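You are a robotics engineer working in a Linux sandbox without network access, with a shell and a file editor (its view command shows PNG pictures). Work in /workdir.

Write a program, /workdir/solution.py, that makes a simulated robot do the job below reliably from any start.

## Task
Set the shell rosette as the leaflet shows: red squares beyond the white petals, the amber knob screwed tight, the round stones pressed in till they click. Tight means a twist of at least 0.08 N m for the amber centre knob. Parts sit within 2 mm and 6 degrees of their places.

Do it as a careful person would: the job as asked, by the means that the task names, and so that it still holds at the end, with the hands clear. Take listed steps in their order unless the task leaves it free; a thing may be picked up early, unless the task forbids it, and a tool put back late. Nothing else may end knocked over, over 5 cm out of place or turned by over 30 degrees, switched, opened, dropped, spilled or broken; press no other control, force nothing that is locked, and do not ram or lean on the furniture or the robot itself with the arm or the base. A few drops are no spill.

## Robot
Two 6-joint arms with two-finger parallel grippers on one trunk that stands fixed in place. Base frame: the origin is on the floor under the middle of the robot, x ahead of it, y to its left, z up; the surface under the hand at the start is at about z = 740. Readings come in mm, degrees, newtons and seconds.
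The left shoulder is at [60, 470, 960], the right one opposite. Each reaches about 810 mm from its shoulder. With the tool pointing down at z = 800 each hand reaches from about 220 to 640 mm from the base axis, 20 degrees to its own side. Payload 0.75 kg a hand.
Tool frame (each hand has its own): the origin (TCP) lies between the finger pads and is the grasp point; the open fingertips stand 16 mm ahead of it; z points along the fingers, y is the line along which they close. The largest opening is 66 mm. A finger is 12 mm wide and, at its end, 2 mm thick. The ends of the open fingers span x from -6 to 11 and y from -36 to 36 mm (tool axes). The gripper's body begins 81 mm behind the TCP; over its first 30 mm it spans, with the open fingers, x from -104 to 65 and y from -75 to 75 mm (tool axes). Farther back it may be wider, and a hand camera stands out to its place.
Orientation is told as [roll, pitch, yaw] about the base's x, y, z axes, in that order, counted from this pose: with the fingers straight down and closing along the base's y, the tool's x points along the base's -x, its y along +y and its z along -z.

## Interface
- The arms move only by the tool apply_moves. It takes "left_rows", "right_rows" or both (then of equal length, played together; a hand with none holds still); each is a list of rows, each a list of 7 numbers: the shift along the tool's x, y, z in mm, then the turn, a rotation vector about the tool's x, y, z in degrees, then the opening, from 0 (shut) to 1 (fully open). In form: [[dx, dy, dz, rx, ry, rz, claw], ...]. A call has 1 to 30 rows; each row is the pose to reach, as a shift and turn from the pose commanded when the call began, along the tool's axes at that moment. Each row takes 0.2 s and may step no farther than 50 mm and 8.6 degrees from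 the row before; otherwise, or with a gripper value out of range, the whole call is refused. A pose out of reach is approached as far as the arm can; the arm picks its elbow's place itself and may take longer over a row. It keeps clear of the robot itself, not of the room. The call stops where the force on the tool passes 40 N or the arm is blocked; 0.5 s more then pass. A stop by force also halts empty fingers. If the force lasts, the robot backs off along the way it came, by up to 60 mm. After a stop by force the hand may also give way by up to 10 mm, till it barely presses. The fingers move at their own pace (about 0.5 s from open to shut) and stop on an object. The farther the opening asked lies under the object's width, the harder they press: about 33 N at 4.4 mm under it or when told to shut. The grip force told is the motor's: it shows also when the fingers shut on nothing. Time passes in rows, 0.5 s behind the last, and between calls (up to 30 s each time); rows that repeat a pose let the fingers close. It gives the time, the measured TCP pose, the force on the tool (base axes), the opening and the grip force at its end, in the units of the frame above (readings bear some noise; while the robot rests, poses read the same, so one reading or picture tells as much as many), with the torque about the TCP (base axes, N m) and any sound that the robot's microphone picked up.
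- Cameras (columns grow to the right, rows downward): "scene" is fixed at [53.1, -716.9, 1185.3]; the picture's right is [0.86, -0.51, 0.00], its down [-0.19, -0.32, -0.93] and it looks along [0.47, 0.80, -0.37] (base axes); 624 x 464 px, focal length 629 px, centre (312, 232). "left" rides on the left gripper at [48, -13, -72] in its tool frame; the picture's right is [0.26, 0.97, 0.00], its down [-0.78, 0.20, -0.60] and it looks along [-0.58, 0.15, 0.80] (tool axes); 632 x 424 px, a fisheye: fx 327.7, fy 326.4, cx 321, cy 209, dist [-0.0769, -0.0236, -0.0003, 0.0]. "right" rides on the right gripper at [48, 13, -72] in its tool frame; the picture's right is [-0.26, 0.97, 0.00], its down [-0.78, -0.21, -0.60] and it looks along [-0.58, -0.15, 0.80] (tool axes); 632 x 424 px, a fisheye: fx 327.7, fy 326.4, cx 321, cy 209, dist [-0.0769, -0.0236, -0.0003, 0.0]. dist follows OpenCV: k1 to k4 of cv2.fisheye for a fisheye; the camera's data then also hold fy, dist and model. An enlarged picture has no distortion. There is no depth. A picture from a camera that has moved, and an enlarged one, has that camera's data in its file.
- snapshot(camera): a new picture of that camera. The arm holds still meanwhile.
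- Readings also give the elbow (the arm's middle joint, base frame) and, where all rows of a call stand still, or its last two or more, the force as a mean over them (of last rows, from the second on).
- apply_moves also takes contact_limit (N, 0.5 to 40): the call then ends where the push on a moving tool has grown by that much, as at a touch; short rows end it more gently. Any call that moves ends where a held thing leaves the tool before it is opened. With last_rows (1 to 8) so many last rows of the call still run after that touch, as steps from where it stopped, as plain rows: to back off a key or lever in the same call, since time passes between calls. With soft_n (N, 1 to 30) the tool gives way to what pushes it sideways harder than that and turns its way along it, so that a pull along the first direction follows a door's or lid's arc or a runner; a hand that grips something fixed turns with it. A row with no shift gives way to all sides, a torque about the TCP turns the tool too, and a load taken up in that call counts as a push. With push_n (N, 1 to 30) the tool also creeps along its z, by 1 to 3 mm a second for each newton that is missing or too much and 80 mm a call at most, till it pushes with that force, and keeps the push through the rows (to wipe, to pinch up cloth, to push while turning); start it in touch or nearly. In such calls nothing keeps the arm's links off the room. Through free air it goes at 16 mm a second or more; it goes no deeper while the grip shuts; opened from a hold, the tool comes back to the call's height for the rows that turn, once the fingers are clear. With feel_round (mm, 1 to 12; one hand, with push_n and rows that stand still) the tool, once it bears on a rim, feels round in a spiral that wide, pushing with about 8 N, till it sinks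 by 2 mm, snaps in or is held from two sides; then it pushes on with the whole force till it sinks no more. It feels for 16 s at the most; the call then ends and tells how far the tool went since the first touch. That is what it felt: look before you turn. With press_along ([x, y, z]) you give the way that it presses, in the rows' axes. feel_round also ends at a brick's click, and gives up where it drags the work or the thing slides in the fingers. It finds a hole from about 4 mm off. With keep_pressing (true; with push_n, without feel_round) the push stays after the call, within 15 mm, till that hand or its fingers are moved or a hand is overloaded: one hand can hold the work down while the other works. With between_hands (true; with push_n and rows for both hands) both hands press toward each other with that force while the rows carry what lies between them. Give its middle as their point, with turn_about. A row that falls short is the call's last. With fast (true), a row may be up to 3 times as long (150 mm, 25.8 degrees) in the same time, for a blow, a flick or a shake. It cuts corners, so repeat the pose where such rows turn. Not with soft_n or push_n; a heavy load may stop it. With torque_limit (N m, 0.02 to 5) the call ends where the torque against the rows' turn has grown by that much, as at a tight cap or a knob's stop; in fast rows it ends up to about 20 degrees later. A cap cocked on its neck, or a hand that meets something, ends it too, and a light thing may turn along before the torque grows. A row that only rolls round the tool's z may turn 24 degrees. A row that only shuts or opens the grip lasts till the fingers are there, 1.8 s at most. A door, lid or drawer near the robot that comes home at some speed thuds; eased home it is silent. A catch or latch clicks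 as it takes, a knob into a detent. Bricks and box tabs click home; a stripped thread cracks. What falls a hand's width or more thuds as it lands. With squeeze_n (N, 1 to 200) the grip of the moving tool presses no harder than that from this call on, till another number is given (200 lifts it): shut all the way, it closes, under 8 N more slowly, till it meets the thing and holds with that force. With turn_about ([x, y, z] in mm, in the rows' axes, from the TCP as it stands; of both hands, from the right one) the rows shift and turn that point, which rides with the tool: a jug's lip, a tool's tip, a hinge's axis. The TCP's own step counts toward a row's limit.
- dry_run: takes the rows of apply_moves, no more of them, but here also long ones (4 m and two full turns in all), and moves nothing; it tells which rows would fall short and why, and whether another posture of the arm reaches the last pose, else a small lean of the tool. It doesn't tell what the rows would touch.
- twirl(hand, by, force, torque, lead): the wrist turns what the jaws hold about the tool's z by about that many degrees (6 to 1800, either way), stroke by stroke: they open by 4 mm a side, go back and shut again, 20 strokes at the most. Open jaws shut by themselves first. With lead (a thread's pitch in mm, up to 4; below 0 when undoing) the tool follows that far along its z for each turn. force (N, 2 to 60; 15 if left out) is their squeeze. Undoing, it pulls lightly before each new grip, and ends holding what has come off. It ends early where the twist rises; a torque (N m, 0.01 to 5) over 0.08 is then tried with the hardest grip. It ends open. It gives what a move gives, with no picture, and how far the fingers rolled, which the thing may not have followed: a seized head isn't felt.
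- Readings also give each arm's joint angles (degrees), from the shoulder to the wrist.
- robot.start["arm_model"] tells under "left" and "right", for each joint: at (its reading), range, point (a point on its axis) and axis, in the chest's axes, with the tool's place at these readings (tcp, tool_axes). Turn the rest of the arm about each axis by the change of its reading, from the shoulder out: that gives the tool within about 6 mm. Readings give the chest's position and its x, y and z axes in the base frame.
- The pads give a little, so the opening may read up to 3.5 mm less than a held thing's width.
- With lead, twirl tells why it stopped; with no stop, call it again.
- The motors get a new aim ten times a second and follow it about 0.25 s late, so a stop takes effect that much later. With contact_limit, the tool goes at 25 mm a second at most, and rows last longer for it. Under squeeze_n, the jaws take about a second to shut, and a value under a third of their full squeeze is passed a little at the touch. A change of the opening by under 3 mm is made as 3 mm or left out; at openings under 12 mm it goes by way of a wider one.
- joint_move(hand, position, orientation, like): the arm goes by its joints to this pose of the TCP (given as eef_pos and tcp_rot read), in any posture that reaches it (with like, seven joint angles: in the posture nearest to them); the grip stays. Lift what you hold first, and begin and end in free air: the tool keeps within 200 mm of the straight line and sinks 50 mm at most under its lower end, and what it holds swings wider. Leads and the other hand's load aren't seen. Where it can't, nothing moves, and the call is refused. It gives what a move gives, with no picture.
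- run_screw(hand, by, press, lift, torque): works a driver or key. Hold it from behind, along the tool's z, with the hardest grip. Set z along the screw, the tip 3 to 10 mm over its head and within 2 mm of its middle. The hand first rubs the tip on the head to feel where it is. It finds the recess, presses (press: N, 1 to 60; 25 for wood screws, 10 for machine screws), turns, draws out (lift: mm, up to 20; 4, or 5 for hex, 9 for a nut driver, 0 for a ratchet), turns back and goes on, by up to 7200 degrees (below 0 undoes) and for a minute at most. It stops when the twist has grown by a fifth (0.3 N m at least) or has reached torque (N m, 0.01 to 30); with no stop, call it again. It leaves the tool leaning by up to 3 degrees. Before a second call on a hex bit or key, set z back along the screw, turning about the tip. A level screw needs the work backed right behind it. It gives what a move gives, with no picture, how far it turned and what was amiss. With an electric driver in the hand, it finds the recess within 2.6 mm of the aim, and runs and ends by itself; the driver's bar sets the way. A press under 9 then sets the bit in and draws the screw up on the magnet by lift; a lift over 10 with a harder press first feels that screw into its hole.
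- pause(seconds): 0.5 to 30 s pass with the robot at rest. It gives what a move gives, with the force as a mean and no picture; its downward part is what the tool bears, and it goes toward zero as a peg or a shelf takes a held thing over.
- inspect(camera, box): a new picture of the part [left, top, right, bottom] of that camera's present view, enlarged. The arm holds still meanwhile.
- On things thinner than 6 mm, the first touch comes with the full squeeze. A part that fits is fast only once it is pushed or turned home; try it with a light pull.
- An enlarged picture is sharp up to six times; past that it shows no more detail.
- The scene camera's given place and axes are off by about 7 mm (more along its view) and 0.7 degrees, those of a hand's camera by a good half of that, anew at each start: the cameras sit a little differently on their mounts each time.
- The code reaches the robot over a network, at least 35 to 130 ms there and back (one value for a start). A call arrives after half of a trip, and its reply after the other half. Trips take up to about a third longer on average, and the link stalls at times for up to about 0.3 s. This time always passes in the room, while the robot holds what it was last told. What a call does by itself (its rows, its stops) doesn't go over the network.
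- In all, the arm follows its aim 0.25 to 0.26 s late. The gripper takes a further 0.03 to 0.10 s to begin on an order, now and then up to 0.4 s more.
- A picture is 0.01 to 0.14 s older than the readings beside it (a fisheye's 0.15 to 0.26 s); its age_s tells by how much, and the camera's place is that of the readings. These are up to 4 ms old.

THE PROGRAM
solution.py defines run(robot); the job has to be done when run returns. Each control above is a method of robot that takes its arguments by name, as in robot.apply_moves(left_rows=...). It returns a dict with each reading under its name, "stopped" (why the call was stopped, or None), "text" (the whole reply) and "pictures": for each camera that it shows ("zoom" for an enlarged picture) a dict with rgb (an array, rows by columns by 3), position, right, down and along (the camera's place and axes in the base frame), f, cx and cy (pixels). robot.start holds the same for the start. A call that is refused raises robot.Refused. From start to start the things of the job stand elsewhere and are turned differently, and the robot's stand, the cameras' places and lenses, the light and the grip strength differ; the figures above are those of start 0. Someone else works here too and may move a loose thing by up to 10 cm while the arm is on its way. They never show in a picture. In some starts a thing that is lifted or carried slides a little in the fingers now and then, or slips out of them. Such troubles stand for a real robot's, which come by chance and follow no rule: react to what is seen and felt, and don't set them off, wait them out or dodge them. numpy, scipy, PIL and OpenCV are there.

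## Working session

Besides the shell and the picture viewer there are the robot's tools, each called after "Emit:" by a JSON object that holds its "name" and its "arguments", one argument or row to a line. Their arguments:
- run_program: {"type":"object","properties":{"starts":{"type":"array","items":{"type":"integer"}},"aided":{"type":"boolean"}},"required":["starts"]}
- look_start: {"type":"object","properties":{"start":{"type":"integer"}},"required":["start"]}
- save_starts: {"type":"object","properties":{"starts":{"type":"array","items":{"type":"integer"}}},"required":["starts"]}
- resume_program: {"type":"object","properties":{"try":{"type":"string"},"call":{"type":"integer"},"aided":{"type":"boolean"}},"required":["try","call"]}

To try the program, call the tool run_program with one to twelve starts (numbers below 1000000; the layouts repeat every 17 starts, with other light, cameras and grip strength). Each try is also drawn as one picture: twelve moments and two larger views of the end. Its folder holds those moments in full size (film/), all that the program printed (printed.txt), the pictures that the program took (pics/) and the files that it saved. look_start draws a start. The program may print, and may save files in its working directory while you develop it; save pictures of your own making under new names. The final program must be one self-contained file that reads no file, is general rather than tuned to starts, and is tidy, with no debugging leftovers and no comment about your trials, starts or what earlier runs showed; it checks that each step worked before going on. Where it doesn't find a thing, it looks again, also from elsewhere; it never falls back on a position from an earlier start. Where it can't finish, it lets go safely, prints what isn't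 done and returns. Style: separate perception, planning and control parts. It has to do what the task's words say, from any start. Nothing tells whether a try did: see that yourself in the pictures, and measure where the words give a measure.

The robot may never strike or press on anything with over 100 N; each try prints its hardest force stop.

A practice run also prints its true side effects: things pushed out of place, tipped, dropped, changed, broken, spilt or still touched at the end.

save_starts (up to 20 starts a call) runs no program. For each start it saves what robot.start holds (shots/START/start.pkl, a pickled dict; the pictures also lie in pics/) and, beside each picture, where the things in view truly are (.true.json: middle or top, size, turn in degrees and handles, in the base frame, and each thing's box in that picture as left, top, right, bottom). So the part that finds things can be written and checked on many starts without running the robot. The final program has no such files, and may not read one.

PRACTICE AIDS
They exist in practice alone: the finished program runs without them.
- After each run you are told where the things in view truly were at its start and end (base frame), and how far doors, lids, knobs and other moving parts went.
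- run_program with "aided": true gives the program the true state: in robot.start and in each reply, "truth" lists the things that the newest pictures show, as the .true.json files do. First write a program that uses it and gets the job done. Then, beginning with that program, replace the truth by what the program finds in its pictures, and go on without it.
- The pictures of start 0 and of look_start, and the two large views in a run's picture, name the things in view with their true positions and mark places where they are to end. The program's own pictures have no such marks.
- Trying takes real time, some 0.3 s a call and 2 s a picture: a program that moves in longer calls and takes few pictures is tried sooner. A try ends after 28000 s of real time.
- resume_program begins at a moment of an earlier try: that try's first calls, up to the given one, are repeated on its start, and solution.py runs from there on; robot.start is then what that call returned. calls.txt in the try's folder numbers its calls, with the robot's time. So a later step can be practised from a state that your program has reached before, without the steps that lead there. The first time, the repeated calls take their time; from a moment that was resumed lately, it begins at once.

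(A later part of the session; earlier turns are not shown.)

View /workdir/tmp/a.png

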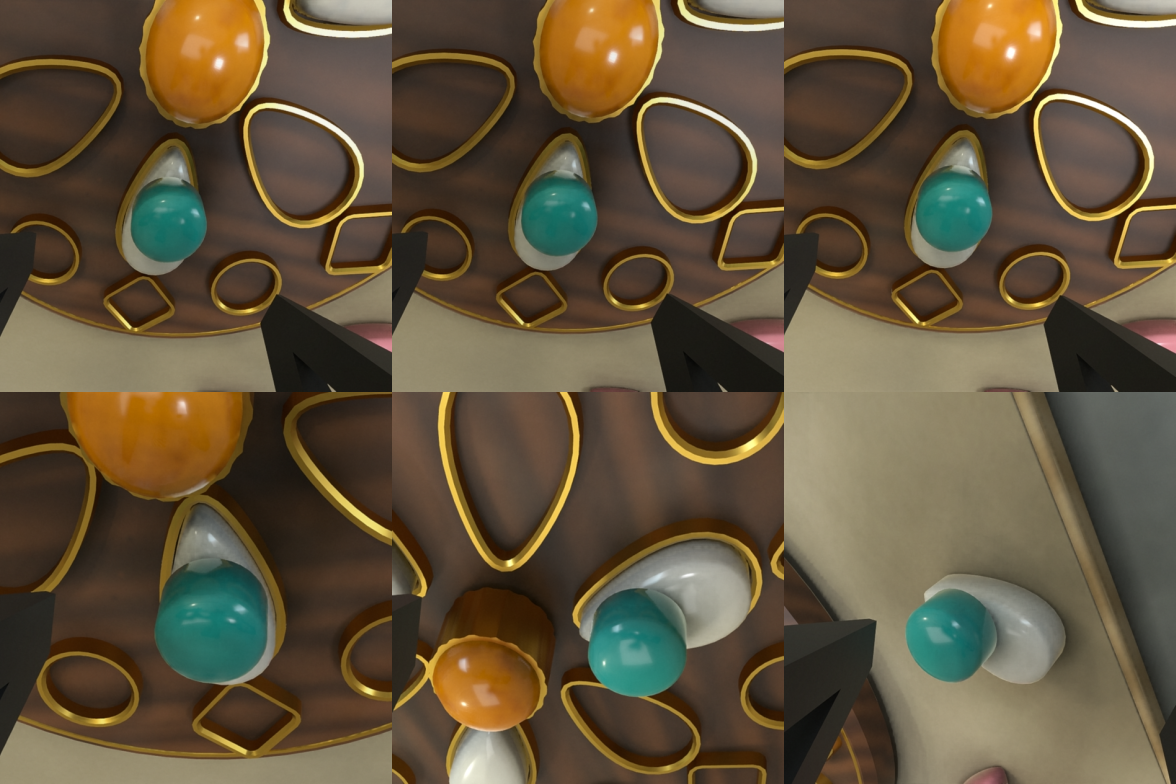

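```bash
cd /workdir; wc -l src/*; ls runs | tail -15; cat dev/ctx.sh; sed -n 1,400p src/i_job.py
```

```text
      0 src/__pycache__
    145 src/a_geometry.py
    147 src/b_models.py
    206 src/c_plaque.py
    374 src/d_parts.py
    440 src/e_planning.py
    244 src/f_control.py
    276 src/g_scout.py
    300 src/h_hands.py
    202 src/i_job.py
   2334 total
041_start93
041_start94
041_start95
042_start100
042_start101
042_start102
042_start103
042_start104
042_start105
042_start106
042_start93
042_start96
042_start97
042_start98
042_start99
#!/bin/bash
# ctx.sh RUN lo hi
awk -v lo=$2 -v hi=$3 '$1>=lo && $1<=hi' /workdir/runs/$1/trace.txt | grep -v -E " (settled|plaque) " | cut -c1-${4:-120}
from h_hands import *
# ======================================================================================
# The job: what comes next
# ======================================================================================


class Job:
    """Works through the leaflet's steps, one move at a time, on what is known of the bench."""

    TEAMS = {"amber": ("amber", "white", "pink"), "white": ("white", "pink"), "pink": ("pink",),
             "teal": ("teal",), "red": ("red", "blue"), "blue": ("blue",)}
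    MOST_STEPS, MOST_SETBACKS, MOST_PRESSES = 200, 45, 8

    def __init__(self, robot):
        link = Link(robot)
        self.arms, self.bench = [Arm(link, name) for name in ("left", "right")], Bench()
        self.scout = Scout(self.arms, self.bench)
        self.hands = Hands(self.scout)
        self.done = False

    def unfastened(self, most_presses=99):
        return [part for part in self.bench.parts
                if part.seat is not None and not part.fast and part.presses < most_presses]

    def work(self):
        """Goes on step by step. A picture that can't be made out counts as a setback like any other."""
        setbacks, shaken = 0, False
        for _ in range(self.MOST_STEPS):
            try:
                if not self.bench.charted:
                    self.scout.survey()
                elif shaken:
                    self.recover()
                shaken = False
                self.step()
            except (Setback, ValueError, IndexError, cv2.error) as setback:
                print(f"Setback: {setback}.")
                trace("SETBACK", setback, *[] if isinstance(setback, Setback) else [__import__("traceback").format_exc()])
                setbacks, shaken = setbacks + (1 if self.bench.charted else 10), True
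            if self.done or setbacks > self.MOST_SETBACKS:
                return

    def recover(self):
        """Frees the hand, and looks again at the plaque and for parts that have gone missing."""
        scout, bench = self.scout, self.bench
        if scout.active is not None:
            self.hands.stand_clear(scout.active)
        view, _ = scout.find_plaque(scout.nearest_arm(bench.plaque[:3, 3]))
        scout.take_stock([view])
        while bench.lost:
            scout.look_around(bench.lost.pop())

    def step(self):
        bench = self.bench
        colours = [colour for colour in SHAPES if bench.free_seats(colour)]
        strays = [part for part in bench.loose() if bench.off_plaque(part.place) < -5 and part.tries < 12]
        checkpoint(self.scout)
        if strays:
            part = min(strays, key=self.effort)
            self.carry(part, bench.free_seats(part.colour) * (part.colour in colours[:1] and len(strays) == 1))
        elif self.unfastened(self.MOST_PRESSES):
            self.fasten(self.unfastened(self.MOST_PRESSES)[0])
        elif colours:
            part = min(bench.loose(colours[0]), key=self.effort, default=None)
            if part is None:
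                self.scout.search(colours[0])
            elif self.in_reach(self.team(part)):
                self.carry(part, bench.free_seats(part.colour))
        elif norm(bench.home - bench.plaque[:3, 3]) < 20 or not self.slide(bench.home - bench.plaque[:3, 3]):
            self.look_over()

    def team(self, part):
        """The parts that are best set from the same place of the plaque as this one."""
        mates = self.bench.loose(*self.TEAMS[part.colour])
        return [part] if part.stranded else [mate for mate in mates if not mate.stranded]

    def effort(self, part):
        """Parts that have given trouble come last, and those lying close to the hand first."""
        hand = (self.scout.active or self.arms[0]).pose()[:3, 3]
        return 300 * part.tries + norm(part.place - hand) * (not part.stranded)

    def in_reach(self, parts):
        """True if the plaque lies well for these parts; else one move is made to get it there."""
        bench = self.bench
        shift = plan_station(bench, self.arms, parts)
        if not shift.any():
            return True
        trace("station", shift)
        in_the_way = [part for part in bench.loose() if part.shunts < 4 and bench.off_plaque(part.place) > 0
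                      and swept_distance(bench, shift, part.place) < part.shape.radius + 4]
        if in_the_way:
            part = min(in_the_way, key=self.effort)
            part.shunts += 1
            self.carry(part, [], shift)
            return False
        return not self.slide(shift)

    def slide(self, shift):
        """Drags the plaque by a shift, or by as much of it as one arm can; False if none can."""
        knob = next((part for part in self.bench.parts if part.seat is not None and part.shape is KNOB), None)
        for share in (1, 0.8, 0.6, 0.4):
            move = plan_drag(self.bench, self.arms, share * shift, knob)
            if move is not None and share * norm(shift) > 5:
                trace("==== drag", share * shift, move.arm.name, angle_between(move.grasp[:3, 2], -EZ))
                self.hands.drag(move, share * shift)
                return True
        return False

    def carry(self, part, seats, swept=np.zeros(3)):
        """Takes a part to one of some seats or a stage nearer to it; without seats, out of the way."""
        bench = self.bench
        trace("====", part.colour, part.place, part.tries, len(seats))
        part.tries += 1
        sure = self.scout.measure(part)
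        if part.pose is None:
            part.doubts += 1
            if part.doubts > 1:
                bench.lose(part)
                bench.phantoms.append(Part(part.colour, part.first_place))
            raise Setback(f"it isn't clear how {part} lies")
        part.doubts, part.seat = 0, bench.seat_under(part)
        if part.seat is not None:
            return part.lies_at(bench.plaque @ part.seat)
        if sure and seats and part.shape in (PETAL, SQUARE) and abs(part.pose[2, 2]) < 0.15 and part.tries % 5:
            move, stroke = plan_topple(bench, self.arms, part)
            if move is not None:
                trace("plan topple", move.arm.name, angle_between((part.pose @ move.grasp)[:3, 2], -EZ))
                return self.hands.topple(move, stroke)
            sure = part.shape is not PETAL
        move = plan_move(bench, self.arms, part, seats, swept) if sure and part.tries % 6 else None
        if move is None and sure and seats and not part.stranded:
            part.stranded = True
            return
        move = move or plan_move(bench, self.arms, part, [], swept, roughly=True)
        if move is None:
            neighbours = [other for other in bench.loose() if other is not part and other.tries <= part.tries
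                          and norm(other.place - part.place) < 60]
            if not neighbours:
                raise Setback(f"there is no way to grip {part}")
            return self.carry(min(neighbours, key=lambda other: norm(other.place - part.place)), [])
        trace("plan", move.arm.name, move.seat is not None, "tilt", angle_between((part.pose @ move.grasp)[:3, 2], -EZ),
              angle_between((move.drop if move.seat is None else bench.plaque @ move.seat @ move.grasp)[:3, 2], -EZ))
        self.hands.pick(move)
        if move.seat is None:
            self.hands.put_down(move)
        elif part.shape is KNOB:
            self.hands.start_knob(move)
        else:
            self.hands.set_stone(move)

    def fasten(self, part):
        """Screws the knob tight, or presses a stone home."""
        if part.shape is KNOB:
            if self.in_reach([]):
                centre = self.bench.plaque[:3, 3]
                self.hands.screw(min(self.arms, key=lambda arm: norm(centre - arm.kinematics.shoulder)), part)
            return
        move = plan_touch(self.bench, self.arms, part, put(part.pose, part.shape.height * EZ))
        if move is not None:
            trace("==== press", move.arm.name, angle_between(move.grasp[:3, 2], -EZ))
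            self.hands.press(move)
        elif self.in_reach([]):
            part.presses += 1
            raise Setback(f"{part} can't be reached to press it")

    def look_over(self):
        """The last look at the whole rosette; whatever seems amiss is checked from close by."""
        scout = self.scout
        view, plaque = scout.find_plaque(scout.nearest_arm(self.bench.plaque[:3, 3]))
        for part in self.bench.parts:
            if part.shape is not KNOB and not part.sits_in(view, plaque):
                arm, used = scout.nearest_arm(part.place), []
                if not any(scout.close_in(arm, part, used) and scout.sees_set(arm, part) for _ in range(2)):
                    part.seat, part.pose, part.fast = None, None, False
                    raise Setback(f"{part} doesn't sit in its setting")
        self.done = True

    def withdraw(self):
        """Lets go, and takes the hands clear."""
        for arm in sorted(self.arms, key=lambda arm: arm is not self.scout.active):
            try:
                self.hands.stand_clear(arm)
            except (Setback, GiveUp):
                self.hands.let_go(arm)
            self.scout.park(arm, self.scout.ALOFT)

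    def report(self):
        counts = {colour: len(self.bench.free_seats(colour)) for colour in SHAPES}
        missing = [f"{count} {colour} to set" for colour, count in counts.items() if count]
        missing += [f"{part} to fasten" for part in self.unfastened()]
        missing += ["the last check"] * (not self.done)
        return f"Not done: {', '.join(missing)}." if missing else "The rosette is set."


def run(robot):
    job = Job(robot)
    for stage in (job.work, job.withdraw):
        try:
            stage()
        except Exception as reason:
            print(f"Stopping: {reason}.")
    print(job.report())wc: src/__pycache__: Is a directory
```

```bash
cd /workdir; cat src/g_scout.py
```

```text
from f_control import *
# ======================================================================================
# Looking about: moves made for the sake of a picture
# ======================================================================================


class Scout:
    """Carries the hand cameras about and keeps the picture of the bench up to date."""

    ASIDE, ALOFT = (290, 480, 930), (340, 250, 1020)

    def __init__(self, arms, bench):
        self.arms, self.bench = arms, bench
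        self.active = None

    def travel(self, arm, joints, margin):
        """Takes an arm to a posture, after the other one has made room; False if it was stopped."""
        if self.active not in (arm, None):
            self.park(self.active)
        self.active = arm
        for pace in (40, 20, 20):
            if (arm.adrift() or not arm.synced) and self.bench.room(arm.pose(), arm.points()) > 5:
                trace("sync", arm.synced, arm.aim - arm.read())
                arm.sync()
            if arm.follow(route(self.bench, arm, joints, arm.points(), margin), pace if arm.load is None else 20):
                if not arm.adrift():
                    return True
            elif arm.load is None:
                arm.glide(shifted(arm.pose(), 25 * EZ))
            else:
                break
        return False

    def park(self, arm, place=ASIDE):
        self.active = arm
        home = frame(tool_axes(-10 * arm.side), np.multiply(place, [1, arm.side, 1]))
        self.travel(arm, arm.joints_for(home), 50)
        self.active = None

    def nearest_arm(self, place):
        return min(self.arms, key=lambda arm: norm(place - arm.kinematics.shoulder) - 60 * (arm is self.active))

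    def face(self, arm, target, distances, margin, wish=lambda joints, lines: 6 * lines[:, 2], least_steep=0.5):
        """Goes to the best viewpoint on a target; wish(joints, lines) adds to their costs."""
        joints, lines, costs = viewpoints(self.bench, arm, target, distances, margin, least_steep)
        if not len(joints):
            return False
        if arm.load is None:
            arm.opening = FULL_GAP
        return self.travel(arm, joints[np.argmin(costs + wish(joints, lines))], min(margin, 60))

    def trace_rims(self, view, guess, extra=()):
        """The plaque's pose in a camera's frame, near a guess, or None. Extra parts may hide some rims."""
        bodies = [put(part.seat, part.shape.corners) for part in self.bench.parts if part.seat is not None]
        covers = [put(guess, np.c_[body[:, :2], np.maximum(body[:, 2], 0)]) for body in bodies]
        covers += [put(inv(view.pose), body) for body in extra]
        level = self.bench.charted and angle_between((view.pose @ guess)[:3, 2], EZ) < 0.1
        local, most_lean = trace_plaque(view, guess, covers, level), 4 if self.bench.charted else 12
        return local if local is not None and angle_between((view.pose @ local)[:3, 2], EZ) < most_lean else None

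    def sight_plaque(self, arm, sure, extra=()):
        """A picture of the plaque from where the arm is, and its pose in that camera (or None)."""
        guess = self.bench.plaque
        if sure:
            view = arm.look(put(guess, RIM), 20)
            local = self.trace_rims(view, inv(view.pose) @ guess, extra)
            if local is not None:
                return view, local
        view = arm.look()
        scales = (1,) if sure or self.bench.charted else (0.9, 0.95, 1, 1.05, 1.1)
        for reach in (40, 140):
            local = search_plaque(view, inv(view.pose) @ guess, reach, range(-30, 30, 3), scales)
            if local is not None:
                rough = view.pose @ local
                close = arm.look(put(rough, RIM), 25)
                local = search_plaque(close, inv(close.pose) @ rough, 15, (-2, 0, 2), (0.97, 1, 1.03))
                local = None if local is None else self.trace_rims(close, local, extra)
                if local is not None:
                    return close, local
        return view, None

    def calibrate_arm(self, arm, sightings):
        """Looks at the plaque from many sides and at the fingers, and fits the arm's errors; gives the pictures."""
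        bench, visited, views, edges = self.bench, [], [], []

        def wish(joints, lines):
            novelty = np.min([norm((joints - q) * [3, 2, 2, 1.5, 1.5, 0.6]) for q in visited or [999]], 0)
            return -novelty / 15 if views else 8 * lines[:, 2] - np.minimum(novelty, 80) / 15

        while len(views) < 10 and len(visited) < 20:
            if not sightings:
                bench.plaque = bench.FIRST_LOOKS[len(visited) % len(bench.FIRST_LOOKS)]
            distances, margin = ([170, 220], 50) if views else ([280], 90)
            self.face(arm, bench.plaque[:3, 3], distances, margin, wish, 0.65)
            visited.append(arm.joints())
            view, local = self.sight_plaque(arm, len(views) >= 2)
            if local is not None:
                views.append(view)
                sightings.append((arm, view.read, local))
                calibrate(self.arms, sightings)
                view.refresh()
                bench.plaque = flat_pose(view.pose @ local, RIM_Z)
        if len(views) < 5:
            raise GiveUp(f"the {arm.name} hand's camera doesn't find the plaque")
        for view in views:
            view.refresh()
        arm.mat = mat_colour(views, bench.plaque)
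        self.face(arm, bench.plaque[:3, 3] + [-90, 140 * arm.side, -25], [170], 40, lambda _, lines: lines[:, 2])
        for gap in (12, 40, FULL_GAP):
            arm.grip(gap)
            edges.append(finger_edges(arm.look(put(arm.pose(), [[0, y * (gap / 2 + 8), 5] for y in (-1, 1)]))))
        arm.finger_edges = [np.vstack(values) for values in zip(*edges)]
        calibrate(self.arms, sightings)
        trace("calibrated", arm.name, len(views), len(visited), arm.errors)
        for x, y in (-170, 50), (-130, 240), (40, 280):
            if self.face(arm, np.r_[bench.plaque[:2, 3] + [x, y * arm.side], MAT_Z], [270], 70):
                views.append(arm.look())
        return views

    def tie_arms(self, sightings):
        """Fits the arms to each other, once one of them has seen that the plaque lay still while the other looked."""
        for arm in 3 * self.arms:
            last = max(k for k, sighting in enumerate(sightings) if sighting[0] is arm)
            _, read, local = sightings[last]
            self.bench.plaque = before = flat_pose(arm.pose_at(read + arm.errors[:6]) @ arm.eye @ local, RIM_Z)
            view, seen = self.find_plaque(arm)
            sightings.append((arm, view.read, inv(view.pose) @ seen))
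            trace("tie", arm.name, offset(before, seen))
            if norm(offset(before, self.bench.plaque) * [1, 1, 1, 3, 3, 3]) < 5:
                calibrate(self.arms, sightings, last)
                view.refresh()
                self.bench.plaque = flat_pose(view.pose @ sightings[-1][2], RIM_Z)
                return
        raise Setback("the plaque doesn't lie still")

    def survey(self):
        """Calibrates the arms, and finds the plaque, the mat, the leaflet and the parts."""
        bench, sightings = self.bench, []
        for arm in self.arms:
            arm.sync()
            self.park(arm)
        views = [view for arm in self.arms for view in self.calibrate_arm(arm, sightings)]
        self.tie_arms(sightings)
        for view in views:
            view.refresh()
        places, tints = chart(views)
        bench.mat, bench.mat_half = find_mat(places, tints, bench.plaque)
        bench.leaflet, bench.leaflet_half = find_leaflet(places, tints, bench.mat, bench.mat_half)
        bench.home, bench.charted = bench.plaque[:3, 3].copy(), True
        self.take_stock([view for view in views if view.focal < 300], False)

    def take_stock(self, views, on_plaque=True):
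        """Adds the parts that these pictures show and that aren't known yet."""
        bench, groups = self.bench, []
        spots = [spot for view in views for spot in spot_parts(view, bench.plaque)]
        for colour, place, worth in sorted(spots, key=lambda spot: -spot[2]):
            known = [part for part in bench.parts + bench.phantoms if part.colour == colour]
            if (bench.off_leaflet(place) < 0 or bench.off_mat(place) > 160
                    or not on_plaque and bench.off_plaque(place) < 0
                    or any(norm(part.place - place) < 20 for part in known)):
                continue
            group = next((g for g in groups if g[0].colour == colour and norm(g[0].place - place) < 22), None)
            if group is None:
                groups.append([Part(colour, place), worth])
            else:
                group[1] += worth
        for part, _ in sorted(groups, key=lambda group: -group[1]):
            if len(bench.loose(part.colour)) < len(bench.free_seats(part.colour)):
                bench.parts.append(part)
                trace("stock", part.colour, part.place)

    def look_around(self, spot):
        arm = self.nearest_arm(spot)
        if self.face(arm, spot, [230, 270], 60):
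            self.take_stock([arm.look()])

    def search(self, colour):
        """Looks all over the bench for a missing part."""
        bench = self.bench
        x, y = grid([-170, -20, 130], [-340, -170, 0, 170, 340])
        for spot in sorted(put(bench.mat, np.c_[x, y, 0 * x]), key=bench.off_plaque):
            self.look_around(spot)
            if bench.loose(colour):
                return
        bench.phantoms = []
        raise Setback(f"the next {colour} {SHAPES[colour].name} is nowhere to be seen")

    def check_plaque(self, view, extra=()):
        """The plaque's pose as one picture has it; the bench is brought up to date."""
        guess = inv(view.pose) @ self.bench.plaque
        local = self.trace_rims(view, guess, extra)
        if local is None:
            guess = search_plaque(view, guess, 16, range(-12, 13, 3), (1,))
            local = None if guess is None else self.trace_rims(view, guess, extra)
        if local is None:
            raise Setback("the plaque isn't where it was seen")
        trace("plaque", offset(self.bench.plaque, view.pose @ local))
        self.bench.move_plaque(flat_pose(view.pose @ local, RIM_Z))
        return view.pose @ local

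    def find_plaque(self, arm):
        """Looks for the plaque from above, wherever it may have got to; gives the picture and its pose there."""
        bench, used = self.bench, []

        def wish(joints, lines):
            return 5 * lines[:, 2] - np.minimum(np.min([norm(joints - q) for q in used or [999]], 0), 60) / 15

        for distance in (190, 240, 280, 280):
            self.face(arm, bench.plaque[:3, 3], [distance], distance / 4, wish)
            used.append(arm.joints())
            view, local = self.sight_plaque(arm, len(used) == 1)
            if local is not None:
                seen = max(view.pose @ local @ frame(about(2, np.array([0, 60, -60, 120, -120, 180]))),
                           key=lambda pose: sum(shows_colour(view, part.colour, pose @ part.seat)
                                                for part in bench.parts if part.seat is not None))
                pose = flat_pose(seen, RIM_Z)
                trace("found plaque", offset(bench.plaque, pose))
                if norm((pose - bench.plaque)[:3, 3]) > 15:
                    bench.home += (pose - bench.plaque)[:3, 3]
                bench.move_plaque(pose)
                return view, seen
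        raise Setback("the plaque is nowhere to be seen")

    def close_in(self, arm, part, used):
        """Goes to a slanting viewpoint near a part, and adds its sight line to the used ones; False if it can't."""
        bench = self.bench

        def wish(joints, lines):
            slant = np.abs(angle_between(lines, -EZ) - 38) / 6
            novelty = np.min([angle_between(lines, line) for line in used] or [90], 0)
            before = np.array([part.place - share * lines for share in (25, 45, 70)])
            clear = np.minimum(bench.off_ground(before), bench.off_parts(before, part)).min(0)
            variety = part.tries * np.sin(part.tries * joints[:, 5])
            return slant - np.minimum(novelty, 60) / 12 + 3 * (clear < 8) + variety

        there = self.face(arm, part.place, [135, 170], 14, wish)
        used.append(unit(part.place - (arm.pose() @ arm.eye)[:3, 3]))
        return there

    def sees_set(self, arm, part):
        """Whether a stone is seen to sit in its setting, from where the arm is."""
        view = arm.look(put(part.pose, CUBE * [42, 42, 8]), 4)
        return part.sits_in(view, self.check_plaque(view))

    def measure(self, part):
        """Finds out from close by how a loose part lies; False if it has to stay a guess, or unknown."""
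        bench, arm = self.bench, self.nearest_arm(part.place)
        part.pose, views, used = None, [], []
        set_mates = [mate for mate in bench.parts if mate.seat is not None and mate.colour == part.colour]
        while len(used) < 4 and self.close_in(arm, part, used):
            views.insert(0, arm.look(part.place + CUBE * (part.shape.radius + 4), 4))
            patch = colour_patch(views[0], part.colour, part.place, 35)
            if patch is None:
                trace("measure: no patch")
                if len(views) == 1 and len(used) > 1:
                    break
                views = []
                continue
            pose, share, lead = locate_part(views[:3], part.colour, part.place, bench.levels(part.place),
                                            bench.floor(part.place))
            trace("measure", part.colour, len(views), share, lead, *(() if pose is None else (pose[:3, 3], pose[2, :3], part.shape.lean(pose))))
            if share < 0.45:
                if part.pose is None:
                    part.place = views[0].on_level(patch.mean(0), part.place[2])
                views = views[:int(share > 0.3)]
                continue
            part.lies_at(pose)
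            if any(norm(mate.place - part.place) < 10 for mate in set_mates):
                break
            if len(views) > 2 or lead > 0.12 and (len(views) > 1 or part.shape.lean(pose) < 4):
                bench.strike_doubles(part)
                return True
        else:
            return False
        bench.lose(part)
        raise Setback(f"{part} isn't where it was seen")
```

```bash
cd /workdir; cat src/e_planning.py
```

```text
from d_parts import *
# ======================================================================================
# Planning: the bench, free room, routes and viewpoints
# ======================================================================================


class Part:
    """A part on the bench: roughly placed at first, with a full pose once it is measured."""

    def __init__(self, colour, place):
        self.colour, self.shape = colour, SHAPES[colour]
        self.place, self.first_place, self.pose, self.seat = np.array(place), np.array(place), None, None
        self.held, self.fast, self.stranded = False, False, False
        self.tries, self.doubts, self.presses, self.shunts, self.fumbles = 0, 0, 0, 0, []

    def __str__(self):
        return f"the {self.colour} {self.shape.name}"

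    def lies_at(self, pose):
        self.pose, self.place = pose, put(pose, self.shape.middle)

    def sits_in(self, view, plaque):
        """Whether a picture shows this stone set; one that has clicked in only has to be there."""
        check = shows_colour if self.fast and self.shape is ROUND else sits_well
        return check(view, self.colour, plaque @ self.seat)


class Bench:
    """All that is known about the things on the table."""

    STAND_FRONT, STAND_TOP = 165.0, 845.0
    FIRST_LOOKS = frame(place=np.transpose(grid([520, 400], [0, 150, -150], [RIM_Z])))

    def __init__(self):
        """Till the bench is charted, the mat counts as endless, and all beyond the hands' reach as taken up."""
        self.plaque = self.FIRST_LOOKS[0]
        self.mat, self.mat_half = frame(place=MAT_Z * EZ), np.full(2, 1e3)
        self.leaflet, self.leaflet_half = frame(place=[630, 0, TABLE_Z]), 1e3
        self.charted, self.home = False, np.zeros(3)
        self.parts, self.phantoms, self.lost = [], [], []

    def lose(self, part):
        """Strikes a part off the list, and notes where to look for it."""
        self.parts.remove(part)
        self.lost.append(part.place)

    def strike_doubles(self, part):
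        """Strikes off other entries for the very same loose part."""
        for other in self.loose(part.colour):
            if other is not part and norm(other.place - part.place) < 10:
                self.parts.remove(other)

    def move_plaque(self, pose):
        self.plaque = pose
        for part in self.parts:
            if part.seat is not None:
                part.lies_at(pose @ part.seat)

    def loose(self, *colours):
        """The known parts that aren't set yet, of the given colours or of any."""
        return [part for part in self.parts if part.seat is None and part.colour in (colours or SHAPES)]

    def free_seats(self, colour):
        taken = [part.seat[:3, 3] for part in self.parts if part.seat is not None]
        return [seat for seat in seats(colour) if all(norm(seat[:3, 3] - place) > 5 for place in taken)]

    def seat_under(self, part):
        """The free seat that a round stone already stands in, or None."""
        if part.shape is not ROUND or angle_between(part.pose[:3, 2], EZ) > 4:
            return None
        misses = [(seat, (self.plaque @ seat - part.pose)[:3, 3]) for seat in self.free_seats(part.colour)]
        return next((seat for seat, miss in misses if norm(miss[:2]) < 3.5 and abs(miss[2]) < 4), None)

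    def levels(self, place):
        """The heights that a part near this place may rest on."""
        edge, brim = self.off_mat(place), self.off_plaque(place)
        levels = {MAT_Z: edge < 20 and brim > -15, TABLE_Z: edge > -20, RIM_Z - RIM_HEIGHT: brim < 10}
        return [level for level, possible in levels.items() if possible]

    def floor(self, place):
        """The height up to which the settings' rims may hide a part near this place."""
        return (RIM_Z + 1.5) * (self.off_plaque(place) < -15)

    def off_mat(self, points):
        return (np.abs(put(inv(self.mat), points)[..., :2]) - self.mat_half).max(-1)

    def off_plaque(self, points):
        return norm(points[..., :2] - self.plaque[:2, 3]) - PLAQUE_RADIUS

    def off_leaflet(self, points):
        local, slope = put(inv(self.leaflet), points), np.radians(LEAFLET_SLOPE)
        front = local[..., 2] * np.cos(slope) - local[..., 0] * np.sin(slope)
        return np.maximum(front, np.maximum(np.abs(local[..., 1]) - self.leaflet_half, local[..., 2] - LEAFLET_HEIGHT))

    def off_ground(self, points):
        """Distance of points from the table, the mat and the plaque."""
        z = points[..., 2]
        return np.minimum(z - TABLE_Z, np.minimum(np.maximum(z - MAT_Z, self.off_mat(points)),
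                                                  np.maximum(z - RIM_Z, self.off_plaque(points))))

    def off_furniture(self, points):
        stand = np.maximum(points[..., 0] - self.STAND_FRONT, points[..., 2] - self.STAND_TOP)
        return np.minimum(stand, self.off_leaflet(points))

    def off_parts(self, points, but=None):
        """Distance of points from the parts; those well above them all count as far."""
        distance = np.full(points.shape[:-1], 999.0)
        low = points[..., 2] < RIM_Z + 70
        near, least = points[low], distance[low]
        for part in self.parts:
            if part is not but and not part.held:
                rough = norm(near - part.place) - part.shape.radius
                close = rough < 10
                if part.pose is not None and close.any():
                    rough[close] = part.shape.distance(put(inv(part.pose), near[close]))
                least = np.minimum(least, rough)
        distance[low] = least
        return distance

    def room(self, tools, points, but=None, margins=0):
        """For each tool pose, how far the given points of the hand stay from everything."""
        placed = points @ np.swapaxes(tools[..., :3, :3], -1, -2) + tools[..., None, :3, 3]
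        around = np.minimum(self.off_ground(placed), self.off_furniture(placed) - 8)
        return (np.minimum(around, self.off_parts(placed, but)) - margins).min(-1)


def tool_axes(yaw, tilt=0, lean=0):
    return about(2, yaw) @ DOWN @ about(1, tilt) @ about(0, lean)


def strain(arm, joints):
    """What a posture costs: it is endless out of reach, and grows near the limits."""
    slack = arm.kinematics.slack(joints)
    cost = 2 * np.exp(-slack / 4) + (joints[..., 3] / 70) ** 2 + (joints[..., 5] / 200) ** 2
    return np.where(slack > 0, cost + 2 * np.exp((12 - joints[..., 4]) / 8), np.inf)


def route(bench, arm, goal, points, margin):
    """Joint places from where the arm is to the goal, raised wherever the hand needs more room."""
    start = arm.joints()
    count = int(np.clip(np.abs((goal - start) * [3, 3, 2, 1, 1, 0.6]).max() / 5, 2, 40)) + 1
    level = arm.pose_at(np.linspace(start, goal, count))
    room = bench.room(level, points)
    lifts = np.zeros(count)
    need = min(margin, max(room[0], room[-1]) + 0.5 * np.ptp(level[:, :3, 3], axis=0).max())
    for _ in range(30):
        tight = room < need - 0.5
        if not tight.any():
            break
        lifts[tight] += 6
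        room[tight] = bench.room(shifted(level[tight], lifts[tight, None] * EZ), points)
    lifts = ndimage.maximum_filter1d(lifts, 3)
    path = arm.joints_for(shifted(level, lifts[:, None] * EZ), 14 + np.minimum(lifts, 14))
    return list(path[int(lifts[0] == 0):]) + [goal] * int(lifts[-1] > 0)


def viewpoints(bench, arm, target, distances, margin, least_steep):
    """Postures that put a target above the fingertips in the picture: joints, sight lines, costs."""
    yaw, tilt, lean, distance = grid(np.arange(-180, 180, 20), np.arange(-45, 31, 15), [-25, 0, 25], distances)
    axes, sight = tool_axes(yaw, tilt, lean), arm.eye[:3, :3] @ about(0, 16)[:, 2]
    tools = frame(axes, target - (axes @ (arm.eye[:3, 3] + distance[:, None] * sight)[..., None])[..., 0])
    joints, lines = arm.joints_for(tools), axes @ sight
    costs = strain(arm, joints)
    good = (costs < 3) & (-lines[:, 2] > least_steep)
    good[good] = bench.room(tools[good], hand_points(FULL_GAP)) > margin
    travel = norm((joints - arm.joints()) * [1, 1, 1, 1, 1, 0.7])
    return joints[good], lines[good], (0.3 * costs + travel / 150)[good]


# ======================================================================================
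# Planning: grasps, and chains of them that bring a part to a seat
# ======================================================================================


SPARE, KNOB_ASIDE, MAT_HOLD, STATION_REACH, PICK_REACH = 10.0, 1.0, 90.0, 578.0, 650.0


class Grasps:
    """The ways to hold one kind of part: tool poses in its frame, widths and costs.

    Seating grasps come from above and keep the fingertips over the rims. The others go all round
    the part; they serve to carry it about and to turn it over. For a part that lies askew, given
    its pose, there are rough grasps instead.
    """

    def __init__(self, shape, askew=None):
        if askew is None:
            rows = [(0, pitch, True) for pitch in ([0] if shape is KNOB else range(-30, 31, 10))]
            rows += itertools.product([0, 90] if shape is PETAL else [0], range(-180, 180, 10), [False])
            table = [self.grasp(shape, *row, flip) for row in rows for flip in (0, 180)]
        else:
            rows = itertools.product(range(0, 360, 15), range(-45, 46, 15), (4, 1, -2))
            table = [self.rough_grasp(shape, askew, *row) for row in rows]
        self.tools, self.widths, self.costs, self.seating = (np.array(values) for values in zip(*table))

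    @staticmethod
    def rough_grasp(shape, pose, yaw, tilt, depth):
        """A grasp with level fingers across a part that lies askew."""
        axes = pose[:3, :3].T @ tool_axes(yaw, tilt)
        extent = (shape.corners - shape.middle) @ axes[:, 1]
        spot = shape.middle + axes[:, 1] * (extent.max() + extent.min()) / 2 - depth * pose[2, :3]
        cost = np.ptp(extent) / 3 + (tilt / 30) ** 2 - depth / 4
        return frame(axes, spot - axes @ TIP), np.ceil(np.ptp(extent)), cost, False

    @staticmethod
    def grasp(shape, turn, pitch, seating, flip):
        axes = about(2, turn) @ about(1, pitch) @ about(2, flip) @ DOWN
        extent = shape.corners @ axes[:, 1]
        touches = np.array([shape.corners[np.abs(extent - end) < 0.01].mean(0) for end in (extent.min(), extent.max())])
        anchor, spot = TIP.copy(), np.r_[touches.mean(0)[:2], shape.waist]
        if not seating:
            spot += axes[:, 2] * ((5 if shape is KNOB else 1.8) + np.ptp(touches @ axes[:, 2]) / 2)
        elif shape is KNOB:
            anchor[0], spot[2] = KNOB_ASIDE, RIM_HEIGHT + 3
        else:
            aside = np.clip(-7 * axes[2, 0], -2.5, 2.5) * (shape is not SQUARE)
            anchor[0] += aside
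            spot[2] = RIM_HEIGHT + 0.8 + (5 - abs(aside)) * abs(axes[2, 0])
        cost = (pitch / 28) ** 2 if seating else 0.3 + (turn > 0)
        return frame(axes, spot - axes @ anchor), round(np.ptp(extent), 1), cost, seating


GRASPS = {shape: Grasps(shape) for shape in (PETAL, ROUND, SQUARE, KNOB)}


def grasp_costs(bench, arm, part, tools, widths, least_room=0.8, most_lean=5):
    """What it costs to have the opened fingers round a part at these tool poses; endless if it can't be."""
    lean = np.degrees(np.arcsin(np.abs(tools[..., 2, 1])))
    costs, widths = np.full(lean.shape, np.inf), np.broadcast_to(widths, lean.shape)
    good = (lean < most_lean) & (tools[..., 2, 2] < -0.67)
    costs[good] = strain(arm, arm.joints_for(tools[good])) + (lean[good] / 14) ** 2
    for width in np.unique(widths):
        good = (costs < 6) & (widths == width)
        points = hand_points(width + SPARE)
        room = bench.room(tools[good], points, part, 0.05 * (TIP[2] - points[:, 2]))
        costs[good] += np.where(room > least_room, 0.7 * np.exp(np.minimum(least_room - room, 0) / 1.5), np.inf)
    return np.where(costs < 6, costs, np.inf)


def centring(shape, grasp):
    """How far a part is off the middle between the fingers, which push it there as they close."""
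    extent = put(inv(grasp), shape.corners)[:, 1]
    return (extent.max() + extent.min()) / 2


def knob_grip(bench, arm, roll):
    """The upright tool's pose for turning the knob on its stud, with the wrist at a given angle."""
    spot = bench.plaque[:3, 3] + (11 - RIM_HEIGHT) * EZ
    joints = arm.joints_for(frame(DOWN, spot + TIP[2] * EZ))
    axes = arm.pose_at(np.r_[joints[:5], roll])[:3, :3]
    return frame(axes, spot - axes @ [KNOB_ASIDE, 0, TIP[2]])


def free_spots(bench, arms, part, swept, count=24):
    """Well spread places on the mat where a part could be put down, off the plaque's coming way.

    Those that all the given arms reach come first, and lie closer together.
    """
    x, y = grid(*(np.arange(24 - half, half - 23, 8) for half in bench.mat_half))
    spots = put(bench.mat, np.c_[x, y, 0 * x])
    room = np.minimum(bench.off_parts(spots + 8 * EZ, part), swept_distance(bench, swept, spots) - 8)
    room = np.minimum(room - part.shape.radius, bench.off_furniture(spots) - 70)
    shared = np.all([within_reach(arm, spots) for arm in arms], 0)
    worth = np.where(room > 8, np.minimum(room, 40) - spots[:, 0] / 25 + 30 * shared, -np.inf)
    chosen = []
    while len(chosen) < count and np.isfinite(worth.max()):
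        chosen.append(spots[worth.argmax()])
        worth[norm(spots - chosen[-1]) < np.where(shared & (len(chosen) < 8), 28, 45)] = -np.inf
    return np.array(chosen).reshape(-1, 3)


def within_reach(arm, places):
    return norm((places - arm.kinematics.shoulder)[..., :2]) < PICK_REACH


def swept_distance(bench, shift, points):
    """Distance of points from all that the plaque passes over when it is shifted."""
    away = (points - bench.plaque[:3, 3])[..., :2]
    share = np.clip((away * shift[..., :2]).sum(-1) / (norm(shift) ** 2 + 1e-9), 0, 1)
    return norm(away - share[..., None] * shift[..., :2]) - PLAQUE_RADIUS


def eased(shape, rest, grasp):
    """The tool's pose for putting a part down in one of its ways of resting, and what that costs.

    Where the hand would have to lie too low, the part is let go a little tipped and falls the rest.
    """
    tool = rest @ grasp
    tilt = np.degrees(np.arctan2(tool[2, 0], -tool[2, 2]))
    tipping = np.clip(tilt, -41, 34) - tilt
    if abs(tipping) > (22 if rest[2, 2] > 0.9 else 16):
        return tool, np.inf
    return shape.resting(rot(tipping * tool[:3, 1]) @ rest[:3, :3]) @ grasp, abs(tipping) / 25


class Move:
    """One pick and place: the arm, the tool's pose in the part's frame, and where the part goes."""

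    def __init__(self, arm, part, grasp, width):
        self.arm, self.part, self.grasp, self.width = arm, part, grasp, width
        self.seat = self.drop = None


def plan_move(bench, arms, part, free_seats, swept=np.zeros(3), roughly=False):
    """The first move of the cheapest chain that brings a part to one of some seats, or None.

    The part may be put down on the mat on its way: to turn it over, or to pass it to the other
    hand. Without seats, it is only taken to a free spot. Ways of picking that have failed cost more.
    """
    shape = part.shape
    grasps = Grasps(shape, part.pose) if roughly else GRASPS[shape]
    twins = shape.twins[:1] if roughly else shape.twins

    def costs(tools, spare=0, **limits):
        return np.array([grasp_costs(bench, arm, part, tools, grasps.widths + spare, **limits) for arm in arms])

    tools = (part.pose @ twins)[:, None] @ grasps.tools
    picks = costs(tools, most_lean=22) + grasps.costs
    for arm, tool in part.fumbles:
        picks[arms.index(arm)] += 0.7 + 2 * (angle_between(tools[..., :3, 0], tool[:3, 0]) < 25)
    if not np.isfinite(picks).any():
        return None
    ends = (np.reshape(free_seats, (-1, 1, 4, 4)) @ twins).reshape(-1, 4, 4)
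    seatings = costs((bench.plaque @ ends)[:, None] @ grasps.tools, -4, least_room=-2)
    seatings[..., ~grasps.seating] = np.inf
    finish = held = seatings.min(1, initial=np.inf)
    if (picks.min(1) + finish).min() > 4.5:
        spots = free_spots(bench, arms, part, swept)
        spots = spots[norm(spots - part.place) > 30 * roughly]
        rests = shape.resting(part.pose[:3, :3])[None] if roughly else shape.rests
        yaws = np.arange(0, 360, 30)
        places = frame(about(2, yaws), spots[:, None, None])[..., None, :, :]
        easings = [[eased(shape, rest, grasp) for grasp in grasps.tools] for rest in rests]
        drop_tools, tippings = (np.array([[entry[k] for entry in row] for row in easings])[:, None] for k in (0, 1))
        drop_tools = places @ drop_tools
        drops = costs(drop_tools) + tippings + norm(spots - part.place)[:, None, None, None] / 400
        if len(ends):
            repicks = np.where(tippings > 0, np.inf, drops) + grasps.costs + 3
            for _ in range(4):
                lying = (repicks + held[:, None, None, None]).min((0, -1))
                for shift in range(0, len(yaws), max(1, len(yaws) // shape.folds)):
                    lying[:, :2] = np.minimum(lying[:, :2], np.roll(lying[:, :2], shift, -1))
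                totals = drops + lying[..., None]
                held = np.minimum(finish, totals.min((1, 2, 3), initial=np.inf))
        else:
            totals, held = drops, drops.min((1, 2, 3), initial=np.inf)
    chains = picks + held[:, None]
    hand, twin, way = np.unravel_index(chains.argmin(), chains.shape)
    if not np.isfinite(chains.min()):
        return None
    move = Move(arms[hand], part, twins[twin] @ grasps.tools[way], grasps.widths[way])
    if finish[hand, way] <= held[hand, way]:
        move.seat = ends[seatings[hand, :, way].argmin()] @ inv(twins[twin])
    else:
        options = totals[hand, ..., way]
        move.drop = drop_tools[..., way, :, :][np.unravel_index(options.argmin(), options.shape)]
    return move


def plan_station(bench, arms, parts):
    """The shift of the plaque that brings it into one arm's easy reach for the given parts.

    Parts beyond that arm's reach have to be passed to it, which can't be done with stranded ones.
    """
    x, y = grid(np.arange(-200, 101, 8), np.arange(-280, 281, 8))
    shifts = np.c_[x, y, 0 * x]
    places, length = bench.plaque[:3, 3] + shifts, norm(shifts)
    costs = np.where(length > 0, 1.2 + length / 120, 0)
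    for part in bench.parts:
        if part.seat is None:
            costs += 1.3 * (swept_distance(bench, shifts, part.place) < part.shape.radius + 4) * (length > 0)
    costs[(bench.off_mat(places) > -MAT_HOLD) & (length > 0)] = np.inf
    costs[(bench.off_leaflet(places) < PLAQUE_RADIUS + 25) & (length > 0)] = np.inf
    options = []
    for arm in arms:
        reach = norm((places - arm.kinematics.shoulder)[:, :2]) + 10 * (length > 0)
        passing = sum(1.3 * (not within_reach(arm, part.place))
                      + 20 * (part.stranded and part.place[1] * arm.side < 0) for part in parts)
        options.append(costs + passing + np.maximum(reach - STATION_REACH, 0))
    return shifts[np.min(options, 0).argmin()]


def plan_drag(bench, arms, shift, knob):
    """The arm and the tool's pose for dragging the plaque by its knob, or else by its stud; or None."""
    heights, width = ([10, 13, 15], 28) if knob else ([2.5], 6)
    yaw, tilt, height = grid(np.arange(0, 360, 7.5), np.arange(-40, 41, 5), heights)
    axes = tool_axes(yaw, tilt)
    anchors = TIP + np.clip(-7 * axes[:, 2, :1], -2.5, 2.5) * EX
    tools = frame(axes, bench.plaque[:3, 3] + (height[:, None] - RIM_HEIGHT) * EZ - (axes @ anchors[..., None])[..., 0])
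    costs, start = np.array([(tilt / 30) ** 2 + height / 10] * len(arms)), bench.plaque
    for share in (0, 0.5, 1):
        bench.move_plaque(shifted(start, share * shift))
        costs += [grasp_costs(bench, arm, knob, shifted(tools, share * shift), width - 3 * bool(knob),
                              0.5 if knob else -4.2) / 2 for arm in arms]
    bench.move_plaque(start)
    hand, best = np.unravel_index(costs.argmin(), costs.shape)
    return Move(arms[hand], knob, inv(start) @ tools[best], width) if np.isfinite(costs.min()) else None


def plan_touch(bench, arms, part, spot, stroke=np.zeros(3)):
    """The arm and the tool's pose that put the shut fingertips at a spot, with room for a stroke; or None.

    A tilted tool touches with its lower corner, so that corner is what goes to the spot.
    """
    yaw, tilt = grid(np.arange(0, 360, 15), np.arange(-35, 36, 2.5))
    axes, points = tool_axes(yaw, tilt), hand_points(0)
    anchors = TIP + np.clip(-40 * axes[:, 2, :1], -4.2, 4.2) * EX
    tools = frame(axes, spot - (axes @ anchors[..., None])[..., 0])
    free = bench.room(shifted(tools, stroke), points, part) > 2
    if stroke.any():
        free &= bench.room(tools, points) > 2
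    costs = []
    for arm in arms:
        joints = arm.joints_for(tools)
        effort = np.maximum(strain(arm, joints), strain(arm, arm.joints_for(shifted(tools, stroke))))
        costs.append(np.where(free, effort + (tilt / 14) ** 2 + norm(joints - arm.joints()) / 150, np.inf))
    hand, best = np.unravel_index(np.argmin(costs), np.shape(costs))
    return Move(arms[hand], part, inv(part.pose) @ tools[best], 0) if np.isfinite(np.min(costs)) else None


def plan_topple(bench, arms, part):
    """The touch, and the stroke, that tip a stone from its side onto its sole; the touch may be None."""
    shape, forward = part.shape, unit(part.pose[:3, 2] * [-1, -1, 0])
    heights = put(part.pose, shape.corners)[:, 2]
    landing, stroke = part.place + 17 * forward, (shape.height + 10) * forward + 12 * EZ
    room = min(bench.off_parts(landing[None], part)[0], bench.off_plaque(landing)) - shape.radius
    if room < 0 or abs(heights.min() - MAT_Z) > 4 or bench.off_mat(landing) > -14:
        return None, stroke
    spot = np.r_[(put(part.pose, [-3 * (shape is PETAL), 0, 0]) - stroke)[:2], MAT_Z + 0.35 * np.ptp(heights)]
    return plan_touch(bench, arms, part, spot, stroke), stroke


def plan_drop(bench, move):
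    """The tool's pose for putting a held part down on a free spot, as level as it is now; or None."""
    arm, part = move.arm, move.part
    spots = free_spots(bench, [arm], part, np.zeros(3))
    lying = part.shape.resting((arm.pose() @ inv(move.grasp))[:3, :3])
    tools = frame(about(2, np.arange(0, 360, 15)), spots[:, None]) @ lying @ move.grasp
    costs = grasp_costs(bench, arm, part, tools, move.width, -3, 30) + norm(tools[..., :3, 3] - arm.pose()[:3, 3]) / 200
    return tools[np.unravel_index(costs.argmin(), costs.shape)] if np.isfinite(costs).any() else None
```

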